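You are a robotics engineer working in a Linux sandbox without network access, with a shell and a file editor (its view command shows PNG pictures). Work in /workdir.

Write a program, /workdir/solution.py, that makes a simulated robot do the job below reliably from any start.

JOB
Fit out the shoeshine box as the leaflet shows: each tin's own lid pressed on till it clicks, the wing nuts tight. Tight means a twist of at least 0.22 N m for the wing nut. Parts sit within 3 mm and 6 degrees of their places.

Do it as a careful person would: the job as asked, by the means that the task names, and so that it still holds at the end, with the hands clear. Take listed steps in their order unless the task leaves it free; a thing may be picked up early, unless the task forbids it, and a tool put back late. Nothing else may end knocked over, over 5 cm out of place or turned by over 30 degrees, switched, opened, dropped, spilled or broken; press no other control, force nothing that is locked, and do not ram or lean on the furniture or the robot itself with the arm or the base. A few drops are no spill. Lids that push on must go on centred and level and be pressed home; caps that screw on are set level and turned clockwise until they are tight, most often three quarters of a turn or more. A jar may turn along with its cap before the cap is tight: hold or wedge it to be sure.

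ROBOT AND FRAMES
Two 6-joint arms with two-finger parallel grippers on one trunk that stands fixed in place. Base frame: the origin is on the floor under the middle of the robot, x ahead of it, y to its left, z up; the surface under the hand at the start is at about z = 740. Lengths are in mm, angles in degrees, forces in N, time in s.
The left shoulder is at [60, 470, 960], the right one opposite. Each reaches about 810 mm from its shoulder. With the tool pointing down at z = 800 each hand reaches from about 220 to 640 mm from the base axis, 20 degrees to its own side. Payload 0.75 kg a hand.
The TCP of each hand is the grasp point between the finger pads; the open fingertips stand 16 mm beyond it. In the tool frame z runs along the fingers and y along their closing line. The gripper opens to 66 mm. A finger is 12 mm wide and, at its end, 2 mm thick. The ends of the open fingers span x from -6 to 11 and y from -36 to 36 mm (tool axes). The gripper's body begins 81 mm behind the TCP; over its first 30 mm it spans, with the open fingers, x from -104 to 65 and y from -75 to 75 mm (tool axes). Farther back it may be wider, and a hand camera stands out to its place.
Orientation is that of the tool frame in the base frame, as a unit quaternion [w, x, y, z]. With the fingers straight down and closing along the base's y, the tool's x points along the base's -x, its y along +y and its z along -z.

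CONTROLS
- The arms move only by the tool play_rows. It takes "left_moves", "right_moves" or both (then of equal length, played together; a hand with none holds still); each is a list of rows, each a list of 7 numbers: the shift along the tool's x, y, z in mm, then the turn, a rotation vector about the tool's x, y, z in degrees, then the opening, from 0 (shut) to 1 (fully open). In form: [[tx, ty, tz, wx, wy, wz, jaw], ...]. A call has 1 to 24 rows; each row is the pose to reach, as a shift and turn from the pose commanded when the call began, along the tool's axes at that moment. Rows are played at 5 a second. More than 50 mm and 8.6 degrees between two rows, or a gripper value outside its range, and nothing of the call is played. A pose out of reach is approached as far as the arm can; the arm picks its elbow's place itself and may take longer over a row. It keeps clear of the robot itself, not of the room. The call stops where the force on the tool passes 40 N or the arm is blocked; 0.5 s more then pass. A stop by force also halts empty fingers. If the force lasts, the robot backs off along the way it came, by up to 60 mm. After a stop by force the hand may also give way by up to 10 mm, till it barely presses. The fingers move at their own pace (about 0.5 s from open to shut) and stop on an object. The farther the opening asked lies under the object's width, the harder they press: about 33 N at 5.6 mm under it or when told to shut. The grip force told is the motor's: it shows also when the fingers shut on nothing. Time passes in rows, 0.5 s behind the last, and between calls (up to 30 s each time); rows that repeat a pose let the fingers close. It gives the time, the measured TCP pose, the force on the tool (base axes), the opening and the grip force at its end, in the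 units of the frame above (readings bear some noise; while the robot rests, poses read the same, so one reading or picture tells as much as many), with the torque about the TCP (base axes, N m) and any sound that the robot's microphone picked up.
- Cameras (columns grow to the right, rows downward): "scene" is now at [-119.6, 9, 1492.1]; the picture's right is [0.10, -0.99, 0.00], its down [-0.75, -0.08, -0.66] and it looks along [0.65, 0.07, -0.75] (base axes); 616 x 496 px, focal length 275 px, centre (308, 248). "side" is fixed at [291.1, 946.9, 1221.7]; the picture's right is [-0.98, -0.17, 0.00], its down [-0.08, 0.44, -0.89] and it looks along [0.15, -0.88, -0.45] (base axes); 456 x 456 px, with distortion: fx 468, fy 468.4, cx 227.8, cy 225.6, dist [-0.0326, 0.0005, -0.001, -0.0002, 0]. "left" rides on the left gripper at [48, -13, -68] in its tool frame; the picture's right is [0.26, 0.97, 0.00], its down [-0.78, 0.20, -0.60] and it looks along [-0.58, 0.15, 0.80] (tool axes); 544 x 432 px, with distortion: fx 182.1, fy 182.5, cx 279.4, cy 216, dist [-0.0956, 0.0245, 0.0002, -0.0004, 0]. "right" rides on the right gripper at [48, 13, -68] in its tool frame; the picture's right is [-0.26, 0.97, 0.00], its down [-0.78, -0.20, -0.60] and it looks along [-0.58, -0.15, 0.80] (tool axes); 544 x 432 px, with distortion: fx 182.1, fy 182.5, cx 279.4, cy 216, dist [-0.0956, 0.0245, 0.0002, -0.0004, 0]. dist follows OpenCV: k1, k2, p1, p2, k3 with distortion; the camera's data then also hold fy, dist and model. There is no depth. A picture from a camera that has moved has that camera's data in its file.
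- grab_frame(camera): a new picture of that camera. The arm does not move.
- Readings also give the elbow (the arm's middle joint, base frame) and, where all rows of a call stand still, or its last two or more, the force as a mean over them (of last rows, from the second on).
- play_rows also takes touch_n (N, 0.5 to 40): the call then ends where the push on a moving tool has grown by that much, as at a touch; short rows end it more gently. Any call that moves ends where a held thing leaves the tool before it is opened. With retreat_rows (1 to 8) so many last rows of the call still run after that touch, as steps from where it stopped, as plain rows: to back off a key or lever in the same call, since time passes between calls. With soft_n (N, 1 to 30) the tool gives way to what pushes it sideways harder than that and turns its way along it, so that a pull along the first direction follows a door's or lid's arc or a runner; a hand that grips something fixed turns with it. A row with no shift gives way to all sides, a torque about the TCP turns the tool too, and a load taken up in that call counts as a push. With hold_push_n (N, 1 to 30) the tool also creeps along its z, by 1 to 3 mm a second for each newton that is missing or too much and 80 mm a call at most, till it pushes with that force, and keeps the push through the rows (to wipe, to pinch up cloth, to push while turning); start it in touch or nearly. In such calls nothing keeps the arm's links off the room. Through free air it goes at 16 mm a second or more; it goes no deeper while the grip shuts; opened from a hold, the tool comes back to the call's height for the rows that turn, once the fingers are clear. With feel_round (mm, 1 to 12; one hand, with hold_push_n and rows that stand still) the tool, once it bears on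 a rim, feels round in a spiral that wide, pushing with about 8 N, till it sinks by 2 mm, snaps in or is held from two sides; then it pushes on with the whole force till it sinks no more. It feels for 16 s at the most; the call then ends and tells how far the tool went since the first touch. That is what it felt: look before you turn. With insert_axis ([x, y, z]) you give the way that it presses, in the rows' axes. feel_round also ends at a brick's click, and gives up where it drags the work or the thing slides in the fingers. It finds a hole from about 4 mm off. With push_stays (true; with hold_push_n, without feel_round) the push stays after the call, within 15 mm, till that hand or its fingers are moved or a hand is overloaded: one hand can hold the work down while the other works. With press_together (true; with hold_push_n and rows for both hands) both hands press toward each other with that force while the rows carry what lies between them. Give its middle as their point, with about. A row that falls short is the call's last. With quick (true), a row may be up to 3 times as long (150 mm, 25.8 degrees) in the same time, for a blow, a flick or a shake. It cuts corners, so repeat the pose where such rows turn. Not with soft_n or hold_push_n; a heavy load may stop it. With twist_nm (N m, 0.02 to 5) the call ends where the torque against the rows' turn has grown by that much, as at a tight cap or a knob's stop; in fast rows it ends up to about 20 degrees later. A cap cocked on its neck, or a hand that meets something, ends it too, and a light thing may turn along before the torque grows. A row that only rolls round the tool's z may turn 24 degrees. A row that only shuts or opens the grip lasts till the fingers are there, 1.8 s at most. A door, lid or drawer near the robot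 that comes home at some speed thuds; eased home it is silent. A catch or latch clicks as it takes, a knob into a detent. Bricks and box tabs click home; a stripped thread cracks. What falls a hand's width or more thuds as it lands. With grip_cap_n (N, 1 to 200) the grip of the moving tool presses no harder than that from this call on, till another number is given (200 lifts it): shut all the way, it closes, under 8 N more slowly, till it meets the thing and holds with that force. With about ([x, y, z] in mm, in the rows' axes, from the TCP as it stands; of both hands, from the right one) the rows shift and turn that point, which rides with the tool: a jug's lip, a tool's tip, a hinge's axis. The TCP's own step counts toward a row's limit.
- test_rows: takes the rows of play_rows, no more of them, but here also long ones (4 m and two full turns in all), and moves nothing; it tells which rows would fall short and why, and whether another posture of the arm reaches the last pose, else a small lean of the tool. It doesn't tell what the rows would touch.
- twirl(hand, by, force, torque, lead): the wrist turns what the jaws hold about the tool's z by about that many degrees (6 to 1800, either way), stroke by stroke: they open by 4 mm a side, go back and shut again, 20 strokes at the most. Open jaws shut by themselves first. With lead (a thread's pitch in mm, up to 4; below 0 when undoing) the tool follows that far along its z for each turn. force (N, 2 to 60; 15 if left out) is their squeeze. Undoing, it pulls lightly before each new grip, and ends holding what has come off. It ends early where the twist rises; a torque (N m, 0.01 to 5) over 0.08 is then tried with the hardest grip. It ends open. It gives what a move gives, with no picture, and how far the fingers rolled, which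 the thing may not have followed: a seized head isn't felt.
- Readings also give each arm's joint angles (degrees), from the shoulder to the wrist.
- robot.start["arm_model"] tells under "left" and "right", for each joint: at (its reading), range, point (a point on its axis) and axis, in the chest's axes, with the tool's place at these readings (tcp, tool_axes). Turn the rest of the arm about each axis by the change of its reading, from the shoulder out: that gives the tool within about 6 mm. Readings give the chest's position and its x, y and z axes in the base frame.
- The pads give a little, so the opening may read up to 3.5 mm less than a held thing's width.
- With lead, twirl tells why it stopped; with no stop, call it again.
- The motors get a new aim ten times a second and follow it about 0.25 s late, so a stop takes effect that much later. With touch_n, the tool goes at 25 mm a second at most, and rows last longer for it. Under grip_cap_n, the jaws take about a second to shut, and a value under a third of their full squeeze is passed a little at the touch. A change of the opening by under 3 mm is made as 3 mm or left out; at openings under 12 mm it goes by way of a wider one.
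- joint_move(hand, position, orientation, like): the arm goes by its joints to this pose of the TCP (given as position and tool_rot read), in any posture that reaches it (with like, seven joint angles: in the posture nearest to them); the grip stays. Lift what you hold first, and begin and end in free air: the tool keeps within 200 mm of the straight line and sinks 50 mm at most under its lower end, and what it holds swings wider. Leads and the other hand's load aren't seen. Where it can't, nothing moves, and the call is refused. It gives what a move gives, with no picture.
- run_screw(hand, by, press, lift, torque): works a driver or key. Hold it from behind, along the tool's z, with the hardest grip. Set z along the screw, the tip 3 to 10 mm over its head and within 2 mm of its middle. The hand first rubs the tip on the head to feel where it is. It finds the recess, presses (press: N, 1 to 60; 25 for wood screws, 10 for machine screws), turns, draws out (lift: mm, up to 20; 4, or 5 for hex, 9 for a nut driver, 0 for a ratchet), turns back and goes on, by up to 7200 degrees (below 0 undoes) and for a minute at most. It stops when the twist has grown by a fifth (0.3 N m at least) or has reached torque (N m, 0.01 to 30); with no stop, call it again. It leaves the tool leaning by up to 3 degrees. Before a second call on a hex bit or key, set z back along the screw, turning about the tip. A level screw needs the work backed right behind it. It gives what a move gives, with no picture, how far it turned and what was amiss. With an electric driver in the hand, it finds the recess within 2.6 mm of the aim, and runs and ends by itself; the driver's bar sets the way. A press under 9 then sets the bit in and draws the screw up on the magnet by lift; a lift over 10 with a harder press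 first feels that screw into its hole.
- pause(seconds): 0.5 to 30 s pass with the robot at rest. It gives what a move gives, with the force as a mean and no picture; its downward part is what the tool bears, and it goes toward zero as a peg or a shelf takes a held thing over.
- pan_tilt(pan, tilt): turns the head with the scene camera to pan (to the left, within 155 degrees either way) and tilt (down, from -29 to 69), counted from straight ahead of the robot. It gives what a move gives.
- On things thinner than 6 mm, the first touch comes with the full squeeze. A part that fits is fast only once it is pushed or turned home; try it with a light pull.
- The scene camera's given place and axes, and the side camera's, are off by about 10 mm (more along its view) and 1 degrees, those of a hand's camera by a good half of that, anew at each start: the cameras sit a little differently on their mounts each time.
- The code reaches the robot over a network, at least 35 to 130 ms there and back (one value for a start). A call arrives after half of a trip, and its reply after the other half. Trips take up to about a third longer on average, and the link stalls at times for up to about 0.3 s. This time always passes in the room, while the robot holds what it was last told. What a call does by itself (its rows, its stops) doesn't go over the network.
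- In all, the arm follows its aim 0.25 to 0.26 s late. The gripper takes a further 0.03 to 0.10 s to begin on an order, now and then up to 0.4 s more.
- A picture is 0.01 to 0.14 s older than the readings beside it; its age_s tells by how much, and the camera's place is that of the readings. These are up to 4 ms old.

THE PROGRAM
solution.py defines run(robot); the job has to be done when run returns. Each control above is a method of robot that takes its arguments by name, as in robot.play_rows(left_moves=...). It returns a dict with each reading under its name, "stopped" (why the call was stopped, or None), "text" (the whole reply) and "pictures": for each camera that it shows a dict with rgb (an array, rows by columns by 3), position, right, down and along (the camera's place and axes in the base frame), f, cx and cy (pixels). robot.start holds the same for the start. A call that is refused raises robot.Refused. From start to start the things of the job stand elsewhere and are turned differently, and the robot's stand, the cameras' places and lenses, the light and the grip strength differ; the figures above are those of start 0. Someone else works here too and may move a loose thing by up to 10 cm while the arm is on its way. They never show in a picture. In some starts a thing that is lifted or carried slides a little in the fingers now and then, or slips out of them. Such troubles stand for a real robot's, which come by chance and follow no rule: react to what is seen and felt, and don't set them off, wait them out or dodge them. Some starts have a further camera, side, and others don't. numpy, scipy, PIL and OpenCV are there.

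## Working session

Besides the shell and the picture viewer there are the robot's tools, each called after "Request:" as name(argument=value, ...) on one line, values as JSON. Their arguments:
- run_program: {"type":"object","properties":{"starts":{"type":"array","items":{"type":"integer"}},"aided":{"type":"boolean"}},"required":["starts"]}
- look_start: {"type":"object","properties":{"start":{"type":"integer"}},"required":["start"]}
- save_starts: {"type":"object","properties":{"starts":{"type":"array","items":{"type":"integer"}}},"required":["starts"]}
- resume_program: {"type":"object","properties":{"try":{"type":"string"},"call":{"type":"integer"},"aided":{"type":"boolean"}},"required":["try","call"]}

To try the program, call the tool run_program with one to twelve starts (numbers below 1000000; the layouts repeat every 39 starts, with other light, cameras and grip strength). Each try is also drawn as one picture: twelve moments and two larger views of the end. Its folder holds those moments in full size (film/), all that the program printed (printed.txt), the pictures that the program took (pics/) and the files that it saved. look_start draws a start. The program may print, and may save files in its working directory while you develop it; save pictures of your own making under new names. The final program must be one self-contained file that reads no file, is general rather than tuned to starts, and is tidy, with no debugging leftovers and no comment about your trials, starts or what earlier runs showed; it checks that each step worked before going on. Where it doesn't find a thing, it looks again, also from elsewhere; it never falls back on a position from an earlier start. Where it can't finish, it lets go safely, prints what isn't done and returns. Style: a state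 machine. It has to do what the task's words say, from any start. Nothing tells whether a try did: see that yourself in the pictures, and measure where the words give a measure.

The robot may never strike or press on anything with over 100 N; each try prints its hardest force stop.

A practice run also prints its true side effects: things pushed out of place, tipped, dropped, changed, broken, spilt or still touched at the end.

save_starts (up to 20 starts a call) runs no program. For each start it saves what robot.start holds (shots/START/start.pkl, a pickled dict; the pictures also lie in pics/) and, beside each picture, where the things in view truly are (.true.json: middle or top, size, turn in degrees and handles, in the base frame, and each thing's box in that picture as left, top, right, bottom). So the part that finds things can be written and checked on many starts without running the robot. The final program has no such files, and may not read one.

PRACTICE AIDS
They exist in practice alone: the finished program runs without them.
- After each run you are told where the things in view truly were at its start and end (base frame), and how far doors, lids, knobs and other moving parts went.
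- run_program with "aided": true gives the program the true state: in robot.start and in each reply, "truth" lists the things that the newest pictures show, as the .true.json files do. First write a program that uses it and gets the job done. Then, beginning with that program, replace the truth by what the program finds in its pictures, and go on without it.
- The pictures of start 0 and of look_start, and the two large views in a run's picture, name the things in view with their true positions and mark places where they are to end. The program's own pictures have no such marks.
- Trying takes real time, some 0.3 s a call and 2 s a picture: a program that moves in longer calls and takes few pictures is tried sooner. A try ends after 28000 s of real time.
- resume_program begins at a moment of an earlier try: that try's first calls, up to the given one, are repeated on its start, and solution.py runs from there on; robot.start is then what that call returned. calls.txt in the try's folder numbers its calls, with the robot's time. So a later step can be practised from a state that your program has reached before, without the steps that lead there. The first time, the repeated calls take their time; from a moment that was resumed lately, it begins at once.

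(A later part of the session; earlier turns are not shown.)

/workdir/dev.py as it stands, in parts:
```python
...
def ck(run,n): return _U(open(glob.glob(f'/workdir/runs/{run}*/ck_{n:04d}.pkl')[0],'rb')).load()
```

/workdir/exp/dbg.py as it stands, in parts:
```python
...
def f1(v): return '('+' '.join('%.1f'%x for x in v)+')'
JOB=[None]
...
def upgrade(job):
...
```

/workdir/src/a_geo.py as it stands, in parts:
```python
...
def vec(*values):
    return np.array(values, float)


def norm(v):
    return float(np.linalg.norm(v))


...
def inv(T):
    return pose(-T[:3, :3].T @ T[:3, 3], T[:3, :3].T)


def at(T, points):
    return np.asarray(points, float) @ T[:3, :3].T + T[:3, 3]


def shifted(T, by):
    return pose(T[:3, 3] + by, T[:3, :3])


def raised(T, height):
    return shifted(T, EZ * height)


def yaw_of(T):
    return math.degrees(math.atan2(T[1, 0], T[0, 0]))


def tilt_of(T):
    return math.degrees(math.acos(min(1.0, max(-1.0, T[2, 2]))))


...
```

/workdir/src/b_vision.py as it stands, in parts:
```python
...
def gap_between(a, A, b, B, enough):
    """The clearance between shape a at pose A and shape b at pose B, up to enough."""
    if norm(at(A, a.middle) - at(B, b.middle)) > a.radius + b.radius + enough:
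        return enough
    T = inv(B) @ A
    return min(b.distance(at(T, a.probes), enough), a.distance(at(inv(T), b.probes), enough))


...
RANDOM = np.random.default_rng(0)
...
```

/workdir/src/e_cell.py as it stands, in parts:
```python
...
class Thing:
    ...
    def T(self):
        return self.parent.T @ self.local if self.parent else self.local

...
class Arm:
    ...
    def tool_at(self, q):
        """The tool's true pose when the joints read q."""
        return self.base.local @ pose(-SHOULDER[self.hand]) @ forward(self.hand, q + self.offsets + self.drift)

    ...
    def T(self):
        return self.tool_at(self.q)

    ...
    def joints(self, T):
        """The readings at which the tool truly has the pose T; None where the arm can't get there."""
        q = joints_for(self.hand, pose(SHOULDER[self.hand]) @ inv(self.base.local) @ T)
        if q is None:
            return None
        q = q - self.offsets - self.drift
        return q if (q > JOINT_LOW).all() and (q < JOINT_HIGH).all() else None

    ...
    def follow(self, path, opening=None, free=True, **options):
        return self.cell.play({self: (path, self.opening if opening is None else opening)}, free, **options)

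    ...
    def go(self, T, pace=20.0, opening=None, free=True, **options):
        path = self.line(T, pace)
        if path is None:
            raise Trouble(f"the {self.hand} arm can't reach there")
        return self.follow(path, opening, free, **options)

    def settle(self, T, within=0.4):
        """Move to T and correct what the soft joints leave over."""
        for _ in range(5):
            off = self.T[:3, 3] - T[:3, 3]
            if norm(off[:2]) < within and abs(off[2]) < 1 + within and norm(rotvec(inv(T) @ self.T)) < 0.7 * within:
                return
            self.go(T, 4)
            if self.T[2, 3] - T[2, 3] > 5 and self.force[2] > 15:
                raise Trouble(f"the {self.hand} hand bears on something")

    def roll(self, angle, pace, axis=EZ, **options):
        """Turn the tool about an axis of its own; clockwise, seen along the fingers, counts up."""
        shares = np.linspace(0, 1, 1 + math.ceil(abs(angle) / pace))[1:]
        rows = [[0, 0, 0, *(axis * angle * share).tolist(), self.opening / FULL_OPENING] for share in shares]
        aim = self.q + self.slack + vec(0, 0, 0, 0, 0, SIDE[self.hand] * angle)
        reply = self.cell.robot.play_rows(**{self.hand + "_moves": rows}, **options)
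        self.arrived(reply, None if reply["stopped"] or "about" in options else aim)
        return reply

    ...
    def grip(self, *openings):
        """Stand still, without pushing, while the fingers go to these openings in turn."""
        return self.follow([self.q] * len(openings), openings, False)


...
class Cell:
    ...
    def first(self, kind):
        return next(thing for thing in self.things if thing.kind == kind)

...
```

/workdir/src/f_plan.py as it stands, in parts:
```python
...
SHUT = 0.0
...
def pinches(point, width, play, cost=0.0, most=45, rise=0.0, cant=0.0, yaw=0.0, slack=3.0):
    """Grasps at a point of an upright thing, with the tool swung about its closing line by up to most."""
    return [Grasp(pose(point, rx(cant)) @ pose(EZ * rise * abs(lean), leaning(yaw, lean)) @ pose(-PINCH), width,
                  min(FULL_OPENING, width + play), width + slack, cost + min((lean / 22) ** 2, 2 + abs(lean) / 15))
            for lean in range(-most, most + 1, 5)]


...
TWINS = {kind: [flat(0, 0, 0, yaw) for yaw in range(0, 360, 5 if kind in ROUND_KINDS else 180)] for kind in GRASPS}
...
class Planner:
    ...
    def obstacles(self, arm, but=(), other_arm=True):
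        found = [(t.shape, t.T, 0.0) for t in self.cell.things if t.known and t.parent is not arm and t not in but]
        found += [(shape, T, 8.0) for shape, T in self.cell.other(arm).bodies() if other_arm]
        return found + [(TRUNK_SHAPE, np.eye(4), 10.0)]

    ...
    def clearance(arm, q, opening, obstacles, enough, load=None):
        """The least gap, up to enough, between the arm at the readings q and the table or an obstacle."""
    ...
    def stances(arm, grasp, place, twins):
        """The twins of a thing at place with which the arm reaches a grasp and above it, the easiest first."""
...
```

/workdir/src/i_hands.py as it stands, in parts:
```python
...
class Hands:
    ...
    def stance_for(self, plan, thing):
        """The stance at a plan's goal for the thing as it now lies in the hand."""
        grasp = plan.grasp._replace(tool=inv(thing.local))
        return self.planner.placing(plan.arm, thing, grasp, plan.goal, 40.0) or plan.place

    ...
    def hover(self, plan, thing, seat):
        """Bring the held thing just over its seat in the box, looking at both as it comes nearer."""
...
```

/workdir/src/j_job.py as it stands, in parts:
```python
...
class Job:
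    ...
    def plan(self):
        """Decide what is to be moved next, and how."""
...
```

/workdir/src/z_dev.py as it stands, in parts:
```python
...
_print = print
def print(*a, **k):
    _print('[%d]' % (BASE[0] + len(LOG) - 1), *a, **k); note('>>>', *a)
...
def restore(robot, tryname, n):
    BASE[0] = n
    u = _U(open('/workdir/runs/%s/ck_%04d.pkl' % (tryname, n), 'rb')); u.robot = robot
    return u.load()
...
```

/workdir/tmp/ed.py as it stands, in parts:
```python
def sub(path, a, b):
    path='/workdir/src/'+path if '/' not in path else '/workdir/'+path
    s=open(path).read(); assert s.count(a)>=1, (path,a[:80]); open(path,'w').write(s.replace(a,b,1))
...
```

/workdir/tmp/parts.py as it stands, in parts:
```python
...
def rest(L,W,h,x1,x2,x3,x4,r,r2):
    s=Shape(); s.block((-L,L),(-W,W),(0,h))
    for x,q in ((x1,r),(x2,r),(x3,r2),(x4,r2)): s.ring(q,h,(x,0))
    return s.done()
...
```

```bash
cd /workdir && cp -r src src_bak14 && cat tmp/set.py && cat exp/dbg.py && cat src/z_dev.py && cat dev.py && cat rs.sh build.sh exp/full.py
```

```text
from dev import *
# sequences of single/short rows before a release of tin/lid
import re
for d in sorted(glob.glob('/workdir/runs/04[45]*')):
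    run=os.path.basename(d); L=load(run); s=open(d+'/trace.txt').read()
    for m in re.finditer(r'APPROACH (\w+ (?:tin|lid)) at .*box (\w+) cost.*\n(?:.*\n)*?== \[(\d+)-(\d+)\] .* INSERT -> (\w+)',s):
        if m[5]!='VERIFY': continue
        h=m[2]; b=int(m[4]); a=max(i for i in range(int(m[3]),b) if L[i][0]=='grab_frame')
        P=np.array([L[i][2][h+'_position'] for i in range(a-1,b-1) if h+'_position' in L[i][2]])
        print(run[-3:],m[1],'reach %.0f'%norm((P[-1]-SHOULDER[h])[:2]),'n',len(P)-3,' '.join('(%.1f %.1f %.1f)'%tuple(p-P[-1]) for p in P[:-1]))
def fs(f): return '-' if f is None else '%.2f/%.0f%s'%(f.score,f.amount,'W' if f.doubt[0]>1 else '')
def f1(v): return '('+' '.join('%.1f'%x for x in v)+')'
JOB=[None]
def true_of(job,thing):
    """truth of the thing: relative to box when in it"""
    R=job.cell.robot; c=at(thing.T,thing.shape.middle)
    ts=[t for t in R.last_truth if kind_of(t['name'])==thing.kind and (thing.colour is None or thing.colour in t['name'])]
    if not ts: return ''
    t=min(ts,key=lambda t:norm(vec(*t['centre'])-c)); b=[t for t in R.last_truth if 'box' in t['name']]
    if b and thing.parent is not None: return 'true in box %s tilt %s'%(f1(at(inv(tpose(b[0])),vec(*t['centre'][:2],t['foot_top_z'][0]))),t['tilt'])
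    return 'true %s yaw %s tilt %s'%(t['centre'],t['yaw'],t['tilt'])
_advance=Job.advance
def _adv(self):
    JOB[0]=self; s=self.state; t=time.process_time()
    if s.name in('PLAN','INSERT','VERIFY','MOVE_BOX','RECOVER'): keep(self)
    n=BASE[0]+len(LOG)-1; r=_advance(self); x=''
    if s.name=='PLAN' and r.name=='APPROACH':
        p=self.leg; x='%s at %s -> %s %s cost %.1f lean %.0f drop %s'%(self.thing.name,f1(self.thing.T[:3,3]),p.goal and ('box' if p.goal.parent else f1(p.goal.T[:3,3])),p.arm.hand,p.cost,180-tilt_of(p.grasp.tool),p.place and p.place.drop)
    if r.name=='MOVE_BOX': x='%s %.0f -> %s %.0f pull %d'%(f1(self.box.T[:2,3]),yaw_of(self.box.T),f1(self.haul.goal[:2,3]),yaw_of(self.haul.goal),len(self.haul.pull))
    if s.name=='MOVE_BOX' and self.box.known: x='%s %.1f %s'%(f1(self.box.T[:2,3]),yaw_of(self.box.T),true_of(self,self.box))
    if s.name in('SURVEY','LOOK_OVER','SEARCH'): x='missing %s'%[t.name for t in self.things if not t.known]*any(not t.known for t in self.things)
    if s.name in('VERIFY','SET_DOWN','SCREW','SLIDE') and self.thing.known: x='%s %s'%(f1(self.misfit(self.task)) if self.task.thing and self.task.thing.known else f1(self.thing.T[:3,3]),true_of(self,self.thing))
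    note('== [%d-%d] t%.0f cpu%.0f %s -> %s %s'%(n,BASE[0]+len(LOG)-1,self.cell.robot.clock,time.process_time()-t,s.name,r.name,x))
    return r
Job.advance=_adv
_m2=Cell.measure
FITS=[]
def _m3(self,view,thing,*a,**k):
    f=_m2(self,view,thing,*a,**k); FITS.append((thing,f)); return f
Cell.measure=_m3
_look=Cell.look
def _lk(self,arm,*things):
    if not things: return _look(self,arm)
    del FITS[:]; before=things[-1].local; r=_look(self,arm,*things); th=things[-1]; j=JOB[0]; x=''
    if j and th.parent and j.leg and th is j.thing and j.leg.goal and j.leg.goal.parent:
        o=inv(j.leg.goal.T)@th.T
        if norm(o[:2,3])<20: x='seat %s tilt %.1f'%(f1(o[:3,3]),tilt_of(o))
    say('  look',arm.hand[0] if arm else 'h',' '.join(t.kind+' '+fs(f) for t,f in FITS),'d',f1(unstep(inv(before)@th.local)),x,'w%.1f'%arm.width if arm else '')
    return r
Cell.look=_lk
_ver=Hands.verify
def _vf(self,th,b):
    del RATES[:]
    try: _ver(self,th,b)
    finally: say('  verify',th.kind,' '.join('%.2f'%r for r in RATES),'d',th.known and f1(unstep(inv(b)@th.local)))
RATES=[]
_rate=Finder.rate
def _rt(self,*a):
    r=_rate(self,*a); RATES.append(r[0]); return r
Finder.rate=_rt
Hands.verify=_vf
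_find_all=Finder.find_all
def _fa(self,things,views,near=None):
    miss=[t for t in things if not t.known]; _find_all(self,things,views,near)
    if miss and JOB[0] and JOB[0].state.name!='SURVEY': say('  refind',[(t.name,t.known and f1(t.T[:2,3])) for t in miss])
Finder.find_all=_fa
_tighten=Hands.tighten
def _tg(self,arm,idle):
    t0,q0=arm.twist,arm.q[5]; r=_tighten(self,arm,idle); say('  tighten idle %.2f from %.2f to %.2f in %.0f deg'%(idle,t0,arm.twist,arm.q[5]-q0),r); return r
Hands.tighten=_tg
def upgrade(job):
    job.finder.ghosts=getattr(job.finder,'ghosts',[])
    job.cell.sounds=getattr(job.cell,'sounds',[])
    job.hands.helper=getattr(job.hands,'helper',None)
    job.searches=getattr(job,'searches',0)
    job.handed=getattr(job,'handed',False)
    for a in job.cell.arms.values(): a.grasp=getattr(a,'grasp',job.leg.grasp if job.leg else None)
    for t in job.cell.things: t.last=getattr(t,'last',None)
    for t in job.tasks:
        for k,v in dict(seat=t.goal.local,nudges=0,presses=0,first_sound=0).items():
            if not hasattr(t,k): setattr(t,k,v)
    return job
_locate=Finder.locate
def _lc(self,thing,views,*a):
    t=time.process_time(); r=_locate(self,thing,views,*a); R=self.cell.robot
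    ts=[(q['centre'],q['tilt']) for q in R.last_truth if kind_of(q['name'])==thing.kind and (thing.colour is None or thing.colour in q['name'])]
    say('  locate',thing.name,len(views),'merit %.2f'%r[0],r[1] is not None and '%s tilt %.0f yaw %.0f'%(f1(at(r[1],thing.shape.middle)),tilt_of(r[1]),math.degrees(math.atan2(r[1][1,2],r[1][0,2]))),r[2],'cpu %.0f'%(time.process_time()-t),'true',ts); return r
Finder.locate=_lc
def _wrap(name):
    f=getattr(Job,name)
    def g(self):
        try: return f(self)
        except Trouble: raise
        except Exception: traceback.print_exc(file=sys.stdout); note(traceback.format_exc()); raise
    setattr(Job,name,g)
for _s in State:
    if _s.name!='DONE': _wrap(_s.name.lower())


# ================================================================ DEV ONLY
import pickle, time, traceback, os, glob, sys
LOG = []
np.set_printoptions(precision=2, suppress=True, linewidth=200)
def _strip(o):
    o = dict(o)
    if 'pictures' in o: o['pictures'] = {k: {a: b for a, b in v.items() if a != 'rgb'} for k, v in o['pictures'].items() if k != 'side'}
    return o
class Rec:
    def __init__(s, r):
        s._r = r; s.start = dict(r.start); s.Refused = r.Refused; LOG.append(('start', {}, _strip(r.start))); s.seen = {}; s.last_truth = []; s.clock = 0; s.note(r.start)
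    def note(s, o):
        if o.get('truth'): s.last_truth = o['truth']
        if 'clock' in o: s.clock = o['clock']
    def __getattr__(s, n):
        f = getattr(s._r, n)
        def g(**k):
            o = f(**k); LOG.append((n, k, _strip(o))); s.note(o)
            extra = [l for l in o['text'].split('\n') if l and not l.startswith(('clock', 'left_', 'right_', 'chest', 'head pan', 'left joints allow', 'right joints allow', 'taken', 'stops so far'))]
            if o.get('stopped') or extra: say('   !!', n, o.get('stopped'), extra)
            return o
        return g
BASE = [0]
TRACE = []
def note(*a):
    if not TRACE: TRACE.append(open('trace.txt', 'w'))
    _print(*a, file=TRACE[0], flush=True)
_print = print
def print(*a, **k):
    _print('[%d]' % (BASE[0] + len(LOG) - 1), *a, **k); note('>>>', *a)
def say(*a): note('[%d]' % (BASE[0] + len(LOG) - 1), *a)
class _P(pickle.Pickler):
    def persistent_id(s, o):
        if o is Stance or o is Plan or o is Haul or o is Landing: return 'class ' + o.__name__
        if isinstance(o, State): return 'state ' + o.name
        if isinstance(o, Rec): return 'robot'
        if isinstance(o, type) and globals().get(o.__name__) is o and o.__module__ == __name__: return 'class ' + o.__name__
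        if isinstance(o, Shape):
            for k, v in SHAPES.items():
                if v is o: return 'shape ' + k
class _U(pickle.Unpickler):
    def persistent_load(s, i):
        return s.robot if i == 'robot' else State[i[6:]] if i.startswith('state') else globals()[i[6:]] if i.startswith('class') else SHAPES[i[6:]]
def keep(state, label=''):
    n = BASE[0] + len(LOG) - 1
    with open('ck_%04d.pkl' % n, 'wb') as f: _P(f).dump(state)
    if label: say('checkpoint', label)
def restore(robot, tryname, n):
    BASE[0] = n
    u = _U(open('/workdir/runs/%s/ck_%04d.pkl' % (tryname, n), 'rb')); u.robot = robot
    return u.load()
def run(robot):
    t = time.time(); c = time.process_time()
    try: main(Rec(robot))
    except BaseException: traceback.print_exc(file=sys.stdout)
    finally:
        print('calls', len(LOG), 'real %.0f cpu %.0f' % (time.time() - t, time.process_time() - c))
        pickle.dump(LOG, open('log.pkl', 'wb')); pickle.dump((BASE[0], ITEMS), open('items.pkl', 'wb'))
def kind_of(n):
    for w in ('box', 'long', 'short', 'lid', 'tin', 'bottle', 'dauber', 'bar', 'pad', 'nut'):
        if w in n: return w
def tpose(t): return flat(t['centre'][0], t['centre'][1], t['foot_top_z'][0], t['yaw'])
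ITEMS = []
_measure = Cell.measure
def _logged(self, view, thing, *a, **k):
    fr = thing.frame().seen_from(view.frame())
    item = dict(call=view.call, name=thing.name, kind=thing.kind, T0=fr.T, spread=self.filter.spread(fr), cam=view.frame().T, held=isinstance(thing.parent, Arm),
                arm=view.arm and (view.arm.width, inv(view.frame().T) @ view.arm.T), others=[(t.kind, inv(view.frame().T) @ t.T) for t in self.things if t.known and t is not thing])
    f = _measure(self, view, thing, *a, **k)
    item.update(T=f and f.T, score=f and f.score); ITEMS.append(item)
    return f
Cell.measure = _logged
_picture = Cell.picture
def _numbered(self, *a, **k):
    v = _picture(self, *a, **k); v.call = BASE[0] + len(LOG) - 1; return v
Cell.picture = _numbered
import glob,pickle,sys,os,json,time
for _f in sorted(glob.glob(os.environ.get('SRC','/workdir/src')+'/[a-y]_*.py')): exec(compile(open(_f).read(),_f,'exec'))
sys.path.insert(0,'/workdir/tmp')
from mont import mont
np.set_printoptions(precision=2,suppress=True,linewidth=190)
def rp(o,h):
    q=o[h+'_tool_rot']; return pose(o[h+'_position'],Rotation.from_quat([q[1],q[2],q[3],q[0]]).as_matrix())
def load(run): return pickle.load(open(glob.glob(f'/workdir/runs/{run}*/log.pkl')[0],'rb'))
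def canvas(view,s=3,gamma=0.8):
    a=(255*(view.rgb[:,:,::-1]/255)**gamma).astype(np.uint8)
    return cv2.resize(a,None,fx=s,fy=s,interpolation=cv2.INTER_CUBIC)
def draw(im,view,shape,T,screens=(),col=(0,255,0)):
    s=im.shape[1]/view.width
    rows=seen_pieces(view,shape,T,screens)[0]
    a=view.project(at(T,rows[:,:3]-rows[:,3:6]*.6)); b=view.project(at(T,rows[:,:3]+rows[:,3:6]*.6))
    for p,q in zip(a,b): cv2.line(im,tuple(np.rint(((p+.5)*s-.5)*16).astype(int)),tuple(np.rint(((q+.5)*s-.5)*16).astype(int)),col,1,cv2.LINE_AA,4)
    return im
def flip(im): return cv2.rotate(im,cv2.ROTATE_180)
def adj(T):
    R=T[:3,:3]; A=np.zeros((6,6)); A[:3,:3]=R; A[3:,3:]=R; A[:3,3:]=skew(T[:3,3])@R*math.pi/180; return A
def refine(build,P,free,items,iters=6,verbose=True,blurs=(1.5,1.2,1.0,0.8,0.7,0.7)):
    """items: list of dict(view,T,screens[,spread]); refines params P[free] and poses jointly"""
    for it in range(iters):
        cache={}
        def shapes(kw):
            key=tuple(kw.items())
            if key not in cache: cache[key]=(build(**P,**kw),[build(**{**P,n:P[n]+0.003},**kw) for n in free])
            return cache[key]
        n=len(free); H=np.eye(n)/3.0**2; g=np.zeros(n); keep=[]; tot=0; cnt=0
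        for I in items:
            v,T=I['view'],I['T']; shape,alt=shapes(I.get('kw',{}))
            rows,idx=seen_pieces(v,shape,T,I.get('screens',()))
            if len(rows)<6: keep.append(None); continue
            e=Edges(v,rows,T,4); eye=inv(T)[:3,3]
            base=shape.pieces(eye)[0]
            Jp=[]
            for a in alt:
                r2=a.pieces(eye)[0] if len(a.cones) else a.rows
                Jp.append(((r2[idx,:3]-rows[:,:3])/0.003*e.slopes).sum(1) if len(r2)==len(base) else np.zeros(len(rows)))
            Jp=np.array(Jp).T.reshape(len(rows),n)
            off,tr=e.nearest(np.zeros(6),blurs[min(it,len(blurs)-1)]); w=tr*e.weights/0.7**2
            A=(e.jacobian*w[:,None]).T@e.jacobian+np.linalg.inv(I.get('spread',np.eye(6)*25)); B=(e.jacobian*w[:,None]).T@Jp; b=(e.jacobian*w[:,None]).T@off
            if 'T0' in I: b=b-np.linalg.inv(I['spread'])@unstep(inv(I['T0'])@T)
            Ai=np.linalg.inv(A); H+=(Jp*w[:,None]).T@Jp-B.T@Ai@B; g+=(Jp*w[:,None]).T@off-B.T@Ai@b; keep.append((Ai,B,b))
            tot+=tr@e.weights; cnt+=e.weights.sum()
        d=np.linalg.solve(H,g)*1.3
        for k,nm in enumerate(free): P[nm]+=d[k]
        for I,K in zip(items,keep):
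            if K: I['T']=I['T']@step(K[0]@(K[2]-K[1]@d))
    sd=np.sqrt(np.diag(np.linalg.inv(H)))
    if verbose: print('score %.3f'%(tot/cnt),' '.join(f'{n}={P[n]:.2f}({s:.2f})' for n,s in zip(free,sd)))
    return P
def pic(path):
    d=json.load(open(path+'.json')); d['rgb']=cv2.imread(path+'.png')[:,:,::-1]; return View(d)
def pics(run,base=0):
    """call number -> picture path (without extension)"""
    d=glob.glob(f'/workdir/runs/{run}*')[0]; log=load(run)
    calls=[base+i for i,c in enumerate(log) if c[0]=='grab_frame']
    fs=sorted(glob.glob(d+'/pics/*.png'),key=lambda f:int(os.path.basename(f).split('_')[0]))
    return dict(zip(calls[::-1],[f[:-4] for f in fs[::-1]]))
def sheet(ims,cols,out='/workdir/tmp/a.png'):
    h=max(a.shape[0] for a in ims); w=max(a.shape[1] for a in ims)
    ims=[cv2.copyMakeBorder(a,0,h-a.shape[0],0,w-a.shape[1],0) for a in ims]
    while len(ims)%cols: ims.append(ims[0]*0)
    cv2.imwrite(out,np.vstack([np.hstack(ims[i:i+cols]) for i in range(0,len(ims),cols)]))
def label(im,t): im=im.copy(); cv2.putText(im,str(t),(3,16),0,.55,(0,255,255),1); return im
class _U(pickle.Unpickler):
    def persistent_load(s, i): return None if i=='robot' else State[i[6:]] if i.startswith('state') else globals()[i[6:]] if i.startswith('class') else SHAPES[i[6:]]
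def ck(run,n): return _U(open(glob.glob(f'/workdir/runs/{run}*/ck_{n:04d}.pkl')[0],'rb')).load()
#!/bin/bash
# rs.sh TRY CALL "stop-expression" [extra files]
echo "RS=('$1',$2); STOP=lambda job: ${3:-False}" > exp/_rs.py
./build.sh "exp/dbg.py exp/_rs.py exp/rs.py $4"
#!/bin/sh
# build.sh [exp file]: dev build
cd /workdir; cat src/[a-y]_*.py src/z_dev.py $1 > solution.py; python3 -m py_compile solution.py && wc -l solution.py
def main(robot): Job(robot).run()
```

```bash
cd /workdir && ./py tmp/set.py | cut -c1-200 | tail -45; grep "VERIFY -> " runs/04[45]*/trace.txt | grep -i "true in box" | awk '{print}' | cut -c1-170 | grep -n "(\([2-9]\|1[0-9]\)\.[0-9] " | head
```

```text
184 brown lid reach 536 n 5 (0.8 -0.2 4.8) (0.1 1.2 1.9) (0.6 1.4 2.0) (1.4 0.4 3.7) (0.4 -0.9 3.4) (-0.7 0.7 0.3) (-0.2 0.3 -0.2)
184 neutral lid reach 615 n 2 (-0.1 -0.1 3.8) (-0.8 0.7 2.0) (-0.4 1.2 2.5) (-0.2 0.5 -0.2)
186 black tin reach 542 n 5 (1.8 -0.7 4.0) (1.7 -0.1 3.1) (0.8 0.7 1.3) (0.9 -1.1 2.6) (0.6 -0.6 1.6) (1.9 -1.8 5.3) (0.4 -0.5 0.9)
186 brown tin reach 633 n -1 (0.1 0.0 0.0)
186 neutral tin reach 538 n 5 (-0.8 0.0 2.7) (-1.1 -0.8 -0.1) (-0.2 -0.1 0.0) (0.2 -2.0 0.6) (-0.1 -1.1 0.0) (-0.8 -0.4 0.3) (-0.1 -0.1 0.2)
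186 black lid reach 552 n 2 (-0.3 -1.9 6.2) (0.4 -1.7 3.4) (-0.2 -0.8 2.6) (0.1 -0.1 0.3)
186 brown lid reach 628 n 2 (0.8 0.7 2.1) (0.4 1.3 2.4) (0.4 0.9 2.5) (-0.1 0.1 0.1)
186 neutral lid reach 537 n 5 (1.0 -0.5 3.4) (0.8 -0.5 1.1) (-0.1 0.5 0.9) (0.7 -0.5 0.8) (0.0 -0.4 2.1) (0.9 0.4 2.8) (0.0 0.2 0.2)
187 black tin reach 451 n 5 (0.5 -1.6 2.9) (-0.5 -1.4 0.2) (0.7 -1.6 0.7) (0.7 -1.5 0.8) (0.7 -1.4 0.8) (-0.1 0.0 0.2) (0.1 -0.2 0.1)
187 brown tin reach 536 n -1 (-0.2 0.2 -0.1)
187 neutral tin reach 624 n 5 (0.8 0.8 -4.8) (0.2 1.3 -2.4) (-0.9 0.9 -2.3) (0.0 -0.9 0.6) (-0.5 -0.4 -0.2) (0.3 0.0 -0.2) (0.0 0.1 0.0)
188 black tin reach 472 n 5 (-1.0 -1.5 0.5) (2.3 -0.7 2.2) (-0.2 1.3 1.2) (0.9 -1.2 2.2) (0.6 -1.4 2.8) (0.5 -0.9 2.1) (-0.1 0.0 0.1)
188 brown tin reach 553 n -1 (-0.1 -0.1 0.2)
188 neutral tin reach 633 n 5 (2.1 1.6 0.7) (1.2 1.0 -0.2) (1.0 0.8 -0.2) (-0.3 0.1 -1.3) (-0.5 0.1 -1.0) (-0.1 0.1 -0.5) (-0.1 0.1 -0.3)
188 black lid reach 477 n 3 (-1.9 2.6 0.1) (-1.4 0.6 -0.1) (-2.5 1.7 -0.3) (-1.8 2.1 0.4) (-0.6 1.2 -0.7)
188 brown lid reach 554 n 5 (0.2 -0.5 4.5) (-0.3 0.0 2.6) (-0.6 0.5 2.3) (1.8 0.7 3.4) (0.2 1.3 2.1) (0.4 0.4 4.0) (0.3 0.0 0.3)
188 neutral lid reach 636 n 5 (2.2 -0.6 4.8) (0.7 0.7 0.1) (0.8 1.0 0.6) (0.9 1.2 1.3) (0.4 0.9 1.4) (0.0 1.0 1.2) (0.0 0.1 0.0)
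189 black tin reach 467 n 5 (-1.3 -0.8 1.5) (0.3 -0.6 0.2) (-0.1 -0.9 -0.1) (-0.5 -0.8 -1.0) (-0.7 0.0 -0.8) (-0.8 1.1 -0.4) (0.0 0.1 0.0)
189 brown tin reach 549 n -1 (-0.1 0.1 0.0)
189 neutral tin reach 635 n 5 (0.3 0.9 1.9) (0.6 0.6 -0.2) (0.0 1.4 -2.4) (0.2 0.1 1.6) (0.1 0.2 1.5) (-0.4 1.0 0.1) (0.0 0.7 0.6)
189 black lid reach 467 n 5 (-0.5 0.4 5.2) (-0.3 -1.0 3.6) (-1.8 -1.1 2.2) (-1.0 -0.2 3.6) (-0.5 0.2 3.8) (-0.3 0.3 2.6) (-0.2 0.5 0.1)
189 brown lid reach 549 n 5 (0.7 -1.1 6.9) (-0.4 -0.6 4.0) (-0.5 -0.5 3.8) (-1.8 1.6 1.0) (-1.6 1.1 0.8) (-1.6 1.0 3.2) (-0.1 0.4 -0.2)
189 neutral lid reach 634 n 0 (-0.7 -0.6 2.0) (-0.1 0.1 0.0)
190 black tin reach 490 n 5 (1.1 0.0 7.2) (-0.9 0.0 4.0) (-0.5 0.7 3.4) (0.2 -1.0 3.5) (0.3 -1.2 3.4) (0.0 -0.5 3.1) (0.0 0.0 0.2)
190 brown tin reach 571 n -1 (-0.6 1.0 0.3)
190 neutral tin reach 648 n 5 (1.4 3.3 -1.2) (-0.8 0.8 -0.4) (0.2 0.1 -1.1) (0.2 0.2 1.5) (0.7 -1.0 0.1) (0.0 0.5 -0.6) (-0.1 0.4 -0.4)
190 black lid reach 493 n 5 (0.2 -0.7 3.4) (1.2 -2.4 1.4) (1.1 -1.5 3.1) (2.0 -1.2 5.0) (2.3 -1.4 4.0) (0.7 -1.8 3.0) (0.1 -0.1 0.2)
190 brown lid reach 565 n 5 (-1.9 -0.6 4.5) (-1.2 -0.7 3.0) (-0.2 -1.0 3.9) (-1.5 -1.9 3.9) (-1.8 -2.0 3.6) (-2.2 0.4 3.3) (0.0 0.0 0.1)
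190 neutral lid reach 647 n 5 (-1.2 -0.4 4.3) (-1.5 0.0 2.2) (-1.4 0.0 2.2) (-1.3 0.0 2.1) (-0.5 0.7 1.0) (-0.4 1.2 1.0) (-0.1 0.0 1.2)
191 black tin reach 450 n 5 (1.4 2.6 -1.1) (-0.4 0.8 0.2) (0.0 2.3 0.6) (-1.0 0.8 1.2) (0.1 1.3 1.5) (0.5 0.8 1.0) (-0.4 0.6 0.4)
192 black tin reach 509 n 5 (0.1 -0.2 3.9) (-0.7 0.4 1.9) (-0.8 -0.4 2.1) (0.1 -0.5 2.1) (-1.5 2.1 0.8) (-0.1 -2.2 3.8) (-0.1 -0.2 0.1)
192 brown tin reach 588 n -1 (0.0 -0.1 0.3)
192 neutral tin reach 663 n 5 (0.0 -0.4 -0.8) (0.5 -0.9 0.5) (-0.9 0.6 -1.2) (-0.9 -0.9 0.3) (-0.9 -0.7 0.5) (0.6 -1.5 1.8) (0.1 0.0 -0.2)
192 black lid reach 515 n 5 (-2.2 2.7 2.6) (-2.0 2.1 0.6) (-0.6 1.3 1.9) (-0.1 1.8 1.0) (-0.5 2.7 1.3) (-1.4 2.5 1.2) (-0.1 -0.1 0.5)
192 brown lid reach 589 n 5 (-0.5 1.7 3.2) (-0.6 1.2 0.9) (-2.2 1.7 1.1) (-1.3 1.8 1.3) (0.0 1.3 1.2) (-0.8 1.4 1.3) (-0.1 0.0 0.0)
192 neutral lid reach 663 n 5 (-0.9 0.0 1.5) (0.2 -1.6 2.1) (0.7 -0.7 -1.2) (0.6 0.5 -0.1) (0.9 -1.1 5.1) (0.6 -1.6 4.0) (0.0 0.0 0.0)
190 black tin reach 492 n 5 (1.0 -0.7 3.5) (0.6 -0.6 2.3) (0.2 0.6 2.0) (-0.6 0.6 2.2) (-0.9 -0.4 2.8) (0.3 -0.3 3.2) (0.2 -0.1 0.3)
190 brown tin reach 572 n -1 (-0.4 0.2 0.1)
190 neutral tin reach 655 n 5 (1.9 -0.5 3.6) (0.1 0.3 -0.7) (0.0 1.0 -1.8) (0.1 1.0 -2.5) (1.8 0.9 -1.6) (1.3 0.7 -0.8) (0.0 0.2 -0.4)
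190 black lid reach 494 n 6 (-1.5 0.9 -0.1) (-0.9 1.1 1.9) (0.8 -0.3 2.1) (0.6 0.8 1.6) (-0.2 2.0 1.2) (-0.6 1.0 0.0) (-0.1 0.3 0.1) (0.0 0.1 0.0)
190 brown lid reach 568 n 5 (-0.5 2.0 4.5) (0.5 0.1 6.5) (0.3 0.0 5.5) (0.0 0.1 4.2) (-2.1 -1.0 5.2) (-0.8 -0.6 5.6) (0.0 -0.5 0.8)
190 neutral lid reach 654 n 6 (0.2 2.4 -3.1) (-0.8 2.3 -3.4) (-1.2 2.1 -3.1) (-0.7 1.8 -1.9) (0.1 1.8 0.2) (0.0 0.5 0.2) (0.0 0.0 0.1) (0.0 0.0 0.0)
194 black tin reach 195 n 5 (0.5 0.0 -0.1) (0.4 -0.1 -0.2) (0.2 0.0 0.1) (0.2 0.0 0.1) (0.2 0.0 0.1) (0.1 0.0 0.0) (0.1 0.0 0.0)
194 brown tin reach 570 n -1 (1.0 0.0 0.8)
194 neutral tin reach 656 n 5 (-2.3 3.1 -2.7) (-2.6 4.1 -7.9) (-2.0 4.9 -5.9) (-1.6 3.6 -2.4) (-2.2 1.5 -3.0) (-3.7 4.1 -8.2) (-0.6 1.3 -0.8)
43:runs/044_start186/trace.txt:== [510-511] t908 cpu0 VERIFY -> CHECK (2.3 0.1 0.1) true in box (-96.7 -37.7 20.0) tilt 0
45:runs/044_start186/trace.txt:== [552-553] t979 cpu0 VERIFY -> CHECK (2.1 0.1 0.2) true in box (-0.3 -38.1 20.0) tilt 0
90:runs/044_start189/trace.txt:== [445-446] t758 cpu0 VERIFY -> CHECK (2.3 -0.2 0.1) true in box (95.3 -38.9 19.0) tilt 0
106:runs/044_start190/trace.txt:== [327-335] t610 cpu4 VERIFY -> CHECK (3.3 2.9 10.0) true in box (-2.1 -36.0 16.0) tilt 10
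126:runs/044_start192/trace.txt:== [284-285] t487 cpu1 VERIFY -> CHECK (2.0 0.1 0.1) true in box (-96.0 -38.0 20.0) tilt 0
151:runs/045_start190/trace.txt:== [454-455] t779 cpu0 VERIFY -> CHECK (2.0 -0.2 0.1) true in box (97.1 -38.7 19.0) tilt 0
162:runs/045_start194/trace.txt:== [361-368] t617 cpu3 VERIFY -> CHECK (7.8 2.6 8.4) true in box (95.1 -45.4 4.0) tilt 9
163:runs/045_start194/trace.txt:== [376-382] t643 cpu3 VERIFY -> CHECK (6.7 3.2 7.9) true in box (94.2 -44.3 4.0) tilt 8
164:runs/045_start194/trace.txt:== [389-395] t673 cpu2 VERIFY -> CHECK (5.9 3.0 7.8) true in box (94.4 -43.3 4.0) tilt 8
165:runs/045_start194/trace.txt:== [402-408] t702 cpu3 VERIFY -> CHECK (5.2 2.7 7.6) true in box (94.4 -43.3 4.0) tilt 8
```

```bash
cd /workdir && sed -n '/^def tin/,/^def bottle/p;/^def pad/,/^def [a-oq-z]/p' src/d_shapes.py | head -60; grep -n "RESTS\|def resting" src/*.py | head; sed -n '/^def fingers_shape/,/^HAND_SHAPE/p' src/d_shapes.py; cat > tmp/p1.py <<'E'
from dev import *
job=ck('045_start190',987); pad=job.cell.first('pad'); rest=job.cell.first('rest')
print(pad.T, tilt_of(pad.T)); print(rest.T[:3,3],yaw_of(rest.T),rest.shape.high, gap_between(pad.shape,pad.T,rest.shape,rest.T,100))
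for t in job.things:
    if t.known and not t.parent: print(t.name,t.T[:3,3],yaw_of(t.T))
arm=job.cell.arms['right']; P=job.planner; obs=P.obstacles(arm,[pad])
for cant in (0,7,14,21,28,35):
  for s in (1,-1):
    for z in (17,14,11):
      res=[]
      for x in (0,-25,25,-45,45):
        for g in pinches((x,0,z),56,10,0,cant=s*cant):
            for st in P.stances(arm,g,pad.T,TWINS['pad']):
                res.append((round(st.cost+g.cost,1),round(P.clearance(arm,arm.joints(st.tool),66,obs,8),1),x))
      if res: print(s*cant,z,len(res),sorted([r for r in res if r[1]>0.3])[:3],max(r[1] for r in res))
E
./py tmp/p1.py
```

```text
def tin_shape():
    s = Shape()
    s.cone(27.65, 0, 27.65, 13.6)
    s.cone(26.8, 13.6, 26.8, 21.2)
    for radius, z, weight in ((27.2, 0, 1), (27.65, 13.6, 0.5), (26.8, 21.2, 0.8)):
        s.ring(radius, z, weight=weight)
    s.well(26.0, 22, 19, weight=0.8)
    return s.done()


def lid_shape():
    s = Shape()
    s.cone(28.7, 0, 28.7, 9.2)
    s.cone(28.7, 9.2, 27.6, 10.2, weight=0)
    for radius, z, weight in ((29.1, 0, 1), (28.7, 9.2, 0.5), (27.6, 10.2, 0.5)):
        s.ring(radius, z, weight=weight)
    s.ring(24.8, 10.4, weight=2, drawn=True)
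    return s.done()


def bottle_shape():
def pad_shape():
    """Origin at the height of its pegs' ends."""
    s = Shape()
    s.solid(np.vstack([rounded(75, 28, 13, PEG_LENGTH), rounded(75, 28, 13, 21)]))
    s.solid(np.vstack([rounded(74, 27.3, 12, 21), rounded(74, 27.3, 12, 24.5)]))
    s.outline(rounded(75, 28, 13, PEG_LENGTH))
    s.outline(rounded(74, 27.3, 12, 24.5))
    for x in (-45, 45):
        s.cone(3.5, 0, 3.5, PEG_LENGTH, (x, 0))
    return s.done()


def rack_shape():
src/d_skins.py:35:RESTS = {"long": [(90, 90)], "short": [(90, 90)], "tin": [(180, 0), (90, 0)], "lid": [(180, 0)], "bottle": [(90, 0)],
src/d_skins.py:49:def resting(kind, tilt, spin):
src/f_plan.py:61:    "nut": [grasp for rest in RESTS["nut"] for grasp in wing_pinches(rest)],
src/g_find.py:169:        for rest in RESTS[thing.kind]:
src/g_find.py:172:        for rest in [] if near is None else [UPRIGHT] + RESTS["nut"] if thing.kind == "nut" else tilts:
def fingers_shape(opening):
    s = Shape()
    for side in (-1, 1):
        def level(xs, inner, outer, *zs):
            return corners(xs, side * (opening / 2 + vec(inner, outer)), zs)
        waist = level((-21.3, 17.8), 5.2, 24.8, -36)
        s.solid(np.vstack([level((-2.5, 7.4), 0, 2, 16), waist]))
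        s.solid(np.vstack([waist, level((-26.5, 26.5), 6, 25.5, -48, -56), level((-19, 21), 7, 25, -80)]))
    return s.done(6)


def hand_shape():
    """The gripper without its fingers: rail, cameras and wrist."""
    s = Shape()
    s.solid(corners((-35, 27), (-75, 75), (-108, -79)))
    s.solid(corners((-104, -30), (-25, 25), (-130, -81)))
    s.solid(corners((33, 64), (-25, 25), (-88, -59)))
    s.solid(np.vstack([circle(48, -100, count=8), circle(48, -235, count=8)]))
    return s.done(14)


def trunk_shape():
    s = Shape()
    s.solid(corners((-200, 176), (-602, 602), (700, 833)))
    return s.done(60)


def link_shape(length, radius):
    s = Shape()
    s.solid(np.vstack([circle(radius, -radius, count=8), circle(radius, length + radius / 2, count=8)]))
    return s.done(25)


HAND_SHAPE, FOREARM_SHAPE, UPPER_ARM_SHAPE = hand_shape(), link_shape(FOREARM, 40), link_shape(UPPER_ARM, 50)
[[  -0.15   -0.9     0.41  629.85]
 [   0.99   -0.14    0.06 -376.01]
 [   0.01    0.42    0.91  740.1 ]
 [   0.      0.      0.      1.  ]] 24.754825737918804
[ 467.83 -395.14  740.  ] 7.1166836342497 [140.5  36.4  20. ] 2.5947230251366697
leaflet [710.77  30.48 740.  ] 1.6733448410945062
box [448.12  23.77 740.  ] -82.2445223449943
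foot pad [ 629.85 -376.01  740.1 ] 98.58960942109806
pad's rest [ 467.83 -395.14  740.  ] 7.1166836342497
rack [ 483.77 -259.44  740.  ] -2.301394569753355
28 17 64 [(2.2, 2.4, 45), (2.3, 1.6, 45), (2.3, 3.2, 45)] 5.0
28 14 64 [(1.9, 2.4, 45), (2.0, 1.3, 45), (2.0, 3.2, 45)] 5.1
28 11 64 [(1.6, 1.5, 45), (1.7, 0.4, 45), (1.7, 2.7, 45)] 4.9
-28 17 64 [(2.2, 1.1, -45), (2.3, 0.5, -45), (2.3, 1.8, -45)] 5.1
-28 14 65 [(1.9, 0.6, -45), (2.0, 1.6, -45), (2.3, 2.6, -45)] 5.2
-28 11 65 [(1.7, 0.7, -45), (2.0, 2.0, -45), (2.5, 2.8, -45)] 5.0
35 17 86 [(0.0, 2.6, 45), (0.1, 1.5, 45), (0.1, 3.8, 45)] 5.2
35 14 86 [(0.0, 2.1, 45), (0.1, 0.8, 45), (0.1, 3.5, 45)] 5.0
35 11 86 [(0.0, 1.7, 45), (0.1, np.float64(3.2), 45), (0.2, np.float64(2.8), 45)] 3.2
-35 17 86 [(0.0, 1.0, -45), (0.1, 2.1, -45), (0.2, 2.9, -45)] 5.2
-35 14 86 [(0.1, 1.3, -45), (0.2, 2.6, -45), (0.3, 0.8, 45)] 4.8
-35 11 86 [(0.1, 0.9, -45), (0.2, 0.7, 45), (0.2, 2.4, -45)] 2.4
```

```bash
cd /workdir && cat exp/rs.py && cat > tmp/e1.py <<'E'
from tmp.ed import *
sub('e_cell','''    def settle(self, T, within=0.4):
        """Move to T and correct what the soft joints leave over."""
        for _ in range(5):
''','''    def settle(self, T, within=0.4):
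        """Move to T and correct what the soft joints leave over."""
        for _ in range(5):
''')
sub('e_cell','''    def roll(self, angle''','''    def trim(self, point, target):
        """Bring a point that rides with the tool plumb over target by the wrist alone, whose joints have little slack."""
        wrist = np.eye(6)[3:5]
        for within in (0.4, 0.4, 0.5, 0.6, 0.7, 0.8):
            here = at(self.T, point)
            if norm((target - here)[:2]) < within:
                return
            slopes = np.column_stack([(at(self.tool_at(self.q + joint), point) - here)[:2] for joint in wrist])
            self.follow([self.q + np.clip(np.linalg.solve(slopes, (target - here)[:2]), -1.5, 1.5) @ wrist])

    def roll(self, angle''')
E
cat tmp/ed.py; ./py tmp/e1.py; cat > exp/trim.py <<'E'
def main(robot):
    job=upgrade(restore(robot,'045_start194',345)); JOB[0]=job
    H=job.hands; plan,thing=job.leg,job.thing; arm=plan.arm
    stance=H.stance_for(plan,thing); seat=plan.goal.local@stance.twin
    H.hover(plan,thing,seat)
    for k in range(14):
        base=job.box.T@raised(seat,stance.drop+12)
        arm.go(shifted(base,vec(*RANDOM.normal(0,2,2),10))@inv(thing.local),5)
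        T=base@inv(thing.local); out=[]
        _f=arm.follow
        def f(*a,**k):
            r=_f(*a,**k); out.append(f1((thing.T-base)[:3,3])); return r
        arm.follow=f
        arm.go(T,4); arm.settle(T,2.5); out.append('|')
        arm.trim(thing.local[:3,3],base[:3,3]); out.append('| tilt %.1f'%tilt_of(inv(base)@thing.T))
        arm.grip(SHUT)
        del arm.follow
        _print(' '.join(out))
E
./build.sh "exp/dbg.py exp/trim.py"
```

```text
def main(robot):
    job=upgrade(restore(robot,*RS)); JOB[0]=job
    while job.state is not State.DONE and not STOP(job): job.state=job.advance()
def sub(path, a, b):
    path='/workdir/src/'+path if '/' not in path else '/workdir/'+path
    s=open(path).read(); assert s.count(a)>=1, (path,a[:80]); open(path,'w').write(s.replace(a,b,1))
def cut(path, a, b, new):
    """replace from the start of a up to (not including) b"""
    path='/workdir/src/'+path if '/' not in path else '/workdir/'+path
    s=open(path).read(); i=s.index(a); j=s.index(b,i+1) if b else len(s); open(path,'w').write(s[:i]+new+s[j:])
3341 solution.pyTraceback (most recent call last):
  File "/workdir/tmp/e1.py", line 2, in <module>
    sub('e_cell','''    def settle(self, T, within=0.4):
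    ~~~^^^^^^^^^^^^^^^^^^^^^^^^^^^^^^^^^^^^^^^^^^^^^^^^^
            """Move to T and correct what the soft joints leave over."""
            ^^^^^^^^^^^^^^^^^^^^^^^^^^^^^^^^^^^^^^^^^^^^^^^^^^^^^^^^^^^^
    ...<3 lines>...
            for _ in range(5):
            ^^^^^^^^^^^^^^^^^^
    ''')
    ^^^^
  File "/workdir/tmp/ed.py", line 3, in sub
    s=open(path).read(); assert s.count(a)>=1, (path,a[:80]); open(path,'w').write(s.replace(a,b,1))
      ~~~~^^^^^^
FileNotFoundError: [Errno 2] No such file or directory: '/workdir/src/e_cell'
```

Request:
resume_program(try="045_start194", call=345, aided=true)

```text
start 194: the program ran to its end; ended at 594 s after 8 calls; force stops 0; side effects: shine tin cream is still touched; picture: runs/046_start194/film.png
truly, at the start (base frame, mm): shoeshine box middle [524.0, 9.0, 815.0], turned 12.0 degrees; long divider middle [458.0, -275.0, 764.0], turned 0.0 degrees; short divider middle [459.0, -317.0, 764.0], turned 0.0 degrees; short divider middle [459.0, -359.0, 764.0], turned 0.0 degrees; small black polish tin middle [491.0, 180.0, 751.0], turned 26.0 degrees; small brown polish tin middle [443.0, 350.0, 751.0], turned -50.0 degrees; small neutral polish tin middle [298.0, 486.0, 751.0], turned -62.0 degrees; blue-capped bottle middle [390.0, 213.0, 784.0], turned 178.0 degrees; red-capped bottle middle [634.0, 261.0, 784.0], turned 8.0 degrees; round dauber middle [718.0, -406.0, 782.0], turned 172.0 degrees; round dauber middle [603.0, -562.0, 782.0], turned 15.0 degrees; footrest bar middle [297.0, -73.0, 748.0], turned -94.0 degrees; rubber-topped foot pad middle [453.0, -184.0, 753.0], turned -171.0 degrees; black tin lid middle [302.0, 376.0, 745.0], turned -115.0 degrees; brown tin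 lid middle [266.0, 163.0, 745.0], turned -28.0 degrees; neutral tin lid middle [307.0, 285.0, 745.0], turned -94.0 degrees
truly, at the end (base frame, mm): shoeshine box middle [450.0, 29.0, 815.0], turned -81.0 degrees; long divider middle [450.0, 29.0, 770.0], turned 99.0 degrees; short divider middle [443.0, 76.0, 770.0], turned -171.0 degrees; short divider middle [457.0, -17.0, 770.0], turned -171.0 degrees; small black polish tin middle [399.0, 115.0, 756.0], turned -133.0 degrees; small brown polish tin middle [411.0, 22.0, 756.0], turned -105.0 degrees; small neutral polish tin middle [427.0, -70.0, 778.0], turned -12.0 degrees; blue-capped bottle middle [410.0, 253.0, 784.0], turned 178.0 degrees; red-capped bottle middle [634.0, 261.0, 784.0], turned 8.0 degrees; round dauber middle [718.0, -406.0, 782.0], turned 172.0 degrees; round dauber middle [603.0, -562.0, 782.0], turned 15.0 degrees; footrest bar middle [297.0, -73.0, 748.0], turned -94.0 degrees; rubber-topped foot pad middle [453.0, -184.0, 753.0], turned -171.0 degrees; black tin lid middle [302.0, 376.0, 745.0], turned -115.0 degrees; brown tin lid middle [266.0, 163.0, 745.0], turned -28.0 degrees; neutral tin lid middle [307.0, 285.0, 745.0], turned -94.0 degrees
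Traceback (most recent call last):
  File "solution.py", line 3214, in run
    try: main(Rec(robot))
         ~~~~^^^^^^^^^^^^
  File "solution.py", line 3338, in main
    arm.trim(thing.local[:3,3],base[:3,3]); out.append('| tilt %.1f'%tilt_of(inv(base)@thing.T))
    ^^^^^^^^
AttributeError: 'Arm' object has no attribute 'trim'
[353] calls 9 real 18 cpu 2
```

```bash
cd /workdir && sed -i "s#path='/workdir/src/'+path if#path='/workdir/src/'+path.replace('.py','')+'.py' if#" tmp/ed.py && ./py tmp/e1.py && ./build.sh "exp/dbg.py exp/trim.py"
```

```text
3351 solution.py
```

Request:
resume_program(try="045_start194", call=345, aided=true)

```text
start 194: the program ran to its end; ended at 664 s after 84 calls; force stops 0; side effects: shine tin cream is still touched; picture: runs/047_start194/film.png
truly, at the start (base frame, mm): shoeshine box middle [524.0, 9.0, 815.0], turned 12.0 degrees; long divider middle [458.0, -275.0, 764.0], turned 0.0 degrees; short divider middle [459.0, -317.0, 764.0], turned 0.0 degrees; short divider middle [459.0, -359.0, 764.0], turned 0.0 degrees; small black polish tin middle [491.0, 180.0, 751.0], turned 26.0 degrees; small brown polish tin middle [443.0, 350.0, 751.0], turned -50.0 degrees; small neutral polish tin middle [298.0, 486.0, 751.0], turned -62.0 degrees; blue-capped bottle middle [390.0, 213.0, 784.0], turned 178.0 degrees; red-capped bottle middle [634.0, 261.0, 784.0], turned 8.0 degrees; round dauber middle [718.0, -406.0, 782.0], turned 172.0 degrees; round dauber middle [603.0, -562.0, 782.0], turned 15.0 degrees; footrest bar middle [297.0, -73.0, 748.0], turned -94.0 degrees; rubber-topped foot pad middle [453.0, -184.0, 753.0], turned -171.0 degrees; black tin lid middle [302.0, 376.0, 745.0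], turned -115.0 degrees; brown tin lid middle [266.0, 163.0, 745.0], turned -28.0 degrees; neutral tin lid middle [307.0, 285.0, 745.0], turned -94.0 degrees
truly, at the end (base frame, mm): shoeshine box middle [450.0, 29.0, 815.0], turned -81.0 degrees; long divider middle [450.0, 29.0, 770.0], turned 99.0 degrees; short divider middle [443.0, 76.0, 770.0], turned -171.0 degrees; short divider middle [457.0, -17.0, 770.0], turned -171.0 degrees; small black polish tin middle [399.0, 115.0, 756.0], turned -133.0 degrees; small brown polish tin middle [411.0, 22.0, 756.0], turned -105.0 degrees; small neutral polish tin middle [427.0, -71.0, 775.0], turned -12.0 degrees; blue-capped bottle middle [410.0, 253.0, 784.0], turned 178.0 degrees; red-capped bottle middle [634.0, 261.0, 784.0], turned 8.0 degrees; round dauber middle [718.0, -406.0, 782.0], turned 172.0 degrees; round dauber middle [603.0, -562.0, 782.0], turned 15.0 degrees; footrest bar middle [297.0, -73.0, 748.0], turned -94.0 degrees; rubber-topped foot pad middle [453.0, -184.0, 753.0], turned -171.0 degrees; black tin lid middle [302.0, 376.0, 745.0], turned -115.0 degrees; brown tin lid middle [266.0, 163.0, 745.0], turned -28.0 degrees; neutral tin lid middle [307.0, 285.0, 745.0], turned -94.0 degrees
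(-0.2 1.1 -0.2) | (0.7 -1.6 -0.5) (0.3 -1.3 -0.8) (-0.3 0.7 -1.1) (-0.3 0.7 -1.1) (0.3 -0.1 -1.3) | tilt 0.1 (0.4 -0.0 -1.4)
(-0.9 0.5 0.2) | (-0.3 -0.4 1.3) (0.5 1.3 1.4) (0.2 -0.3 1.6) | tilt 0.2 (0.2 -0.6 1.7)
(0.9 -0.2 -0.3) | (0.8 0.4 0.4) (0.8 0.3 0.4) (0.5 0.0 0.2) | tilt 0.3 (0.5 0.0 0.1)
(0.5 0.1 1.1) | (0.6 -0.1 1.1) (0.3 0.7 1.2) (-0.3 -1.4 1.3) (-0.4 -0.9 0.1) (-0.4 -0.5 -0.2) | tilt 0.6 (0.2 0.5 -0.7)
(-2.1 -0.6 0.6) | (-0.7 1.1 -2.4) (-0.1 -0.8 -2.8) (-0.4 -0.2 -4.2) | tilt 0.5 (-0.4 -0.1 -4.3)
(-0.8 1.2 -3.6) (-0.4 1.1 -0.9) | (0.4 -0.7 1.8) (0.3 0.0 0.5) | tilt 0.3 (0.3 0.0 0.8)
(-0.4 0.4 1.0) | (-0.6 1.4 -0.8) (0.2 -0.3 -0.5) | tilt 0.4 (0.2 -0.3 -0.6)
(0.1 -0.0 1.0) | | tilt 0.3 (0.0 0.9 -0.4)
(0.1 0.4 -1.2) | | tilt 0.2 (0.1 0.5 -1.5)
(-0.7 -0.7 1.6) | (-2.3 3.1 -2.6) (-0.2 0.4 -1.5) | tilt 0.4 (0.8 -0.9 -1.0)
(0.6 -0.7 0.1) | (-0.2 1.0 -2.4) (0.5 -0.6 -2.4) (-0.5 0.7 -3.1) (0.4 0.2 -3.3) | tilt 0.1 (0.4 -0.5 -4.0)
(-0.0 0.1 1.7) | | tilt 0.1 (0.4 -0.6 0.9)
(0.4 0.8 -2.4) | (-0.5 1.3 -4.6) (-0.5 0.9 -6.2) (-0.4 0.8 -6.2) (0.2 -0.2 -4.8) | tilt 0.2 (0.2 -0.3 -4.8)
(-0.1 -1.7 1.2) | (-0.4 0.9 -0.5) (0.3 0.4 -2.0) | tilt 0.4 (0.2 0.3 -2.2)
[429] calls 85 real 87 cpu 2
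```

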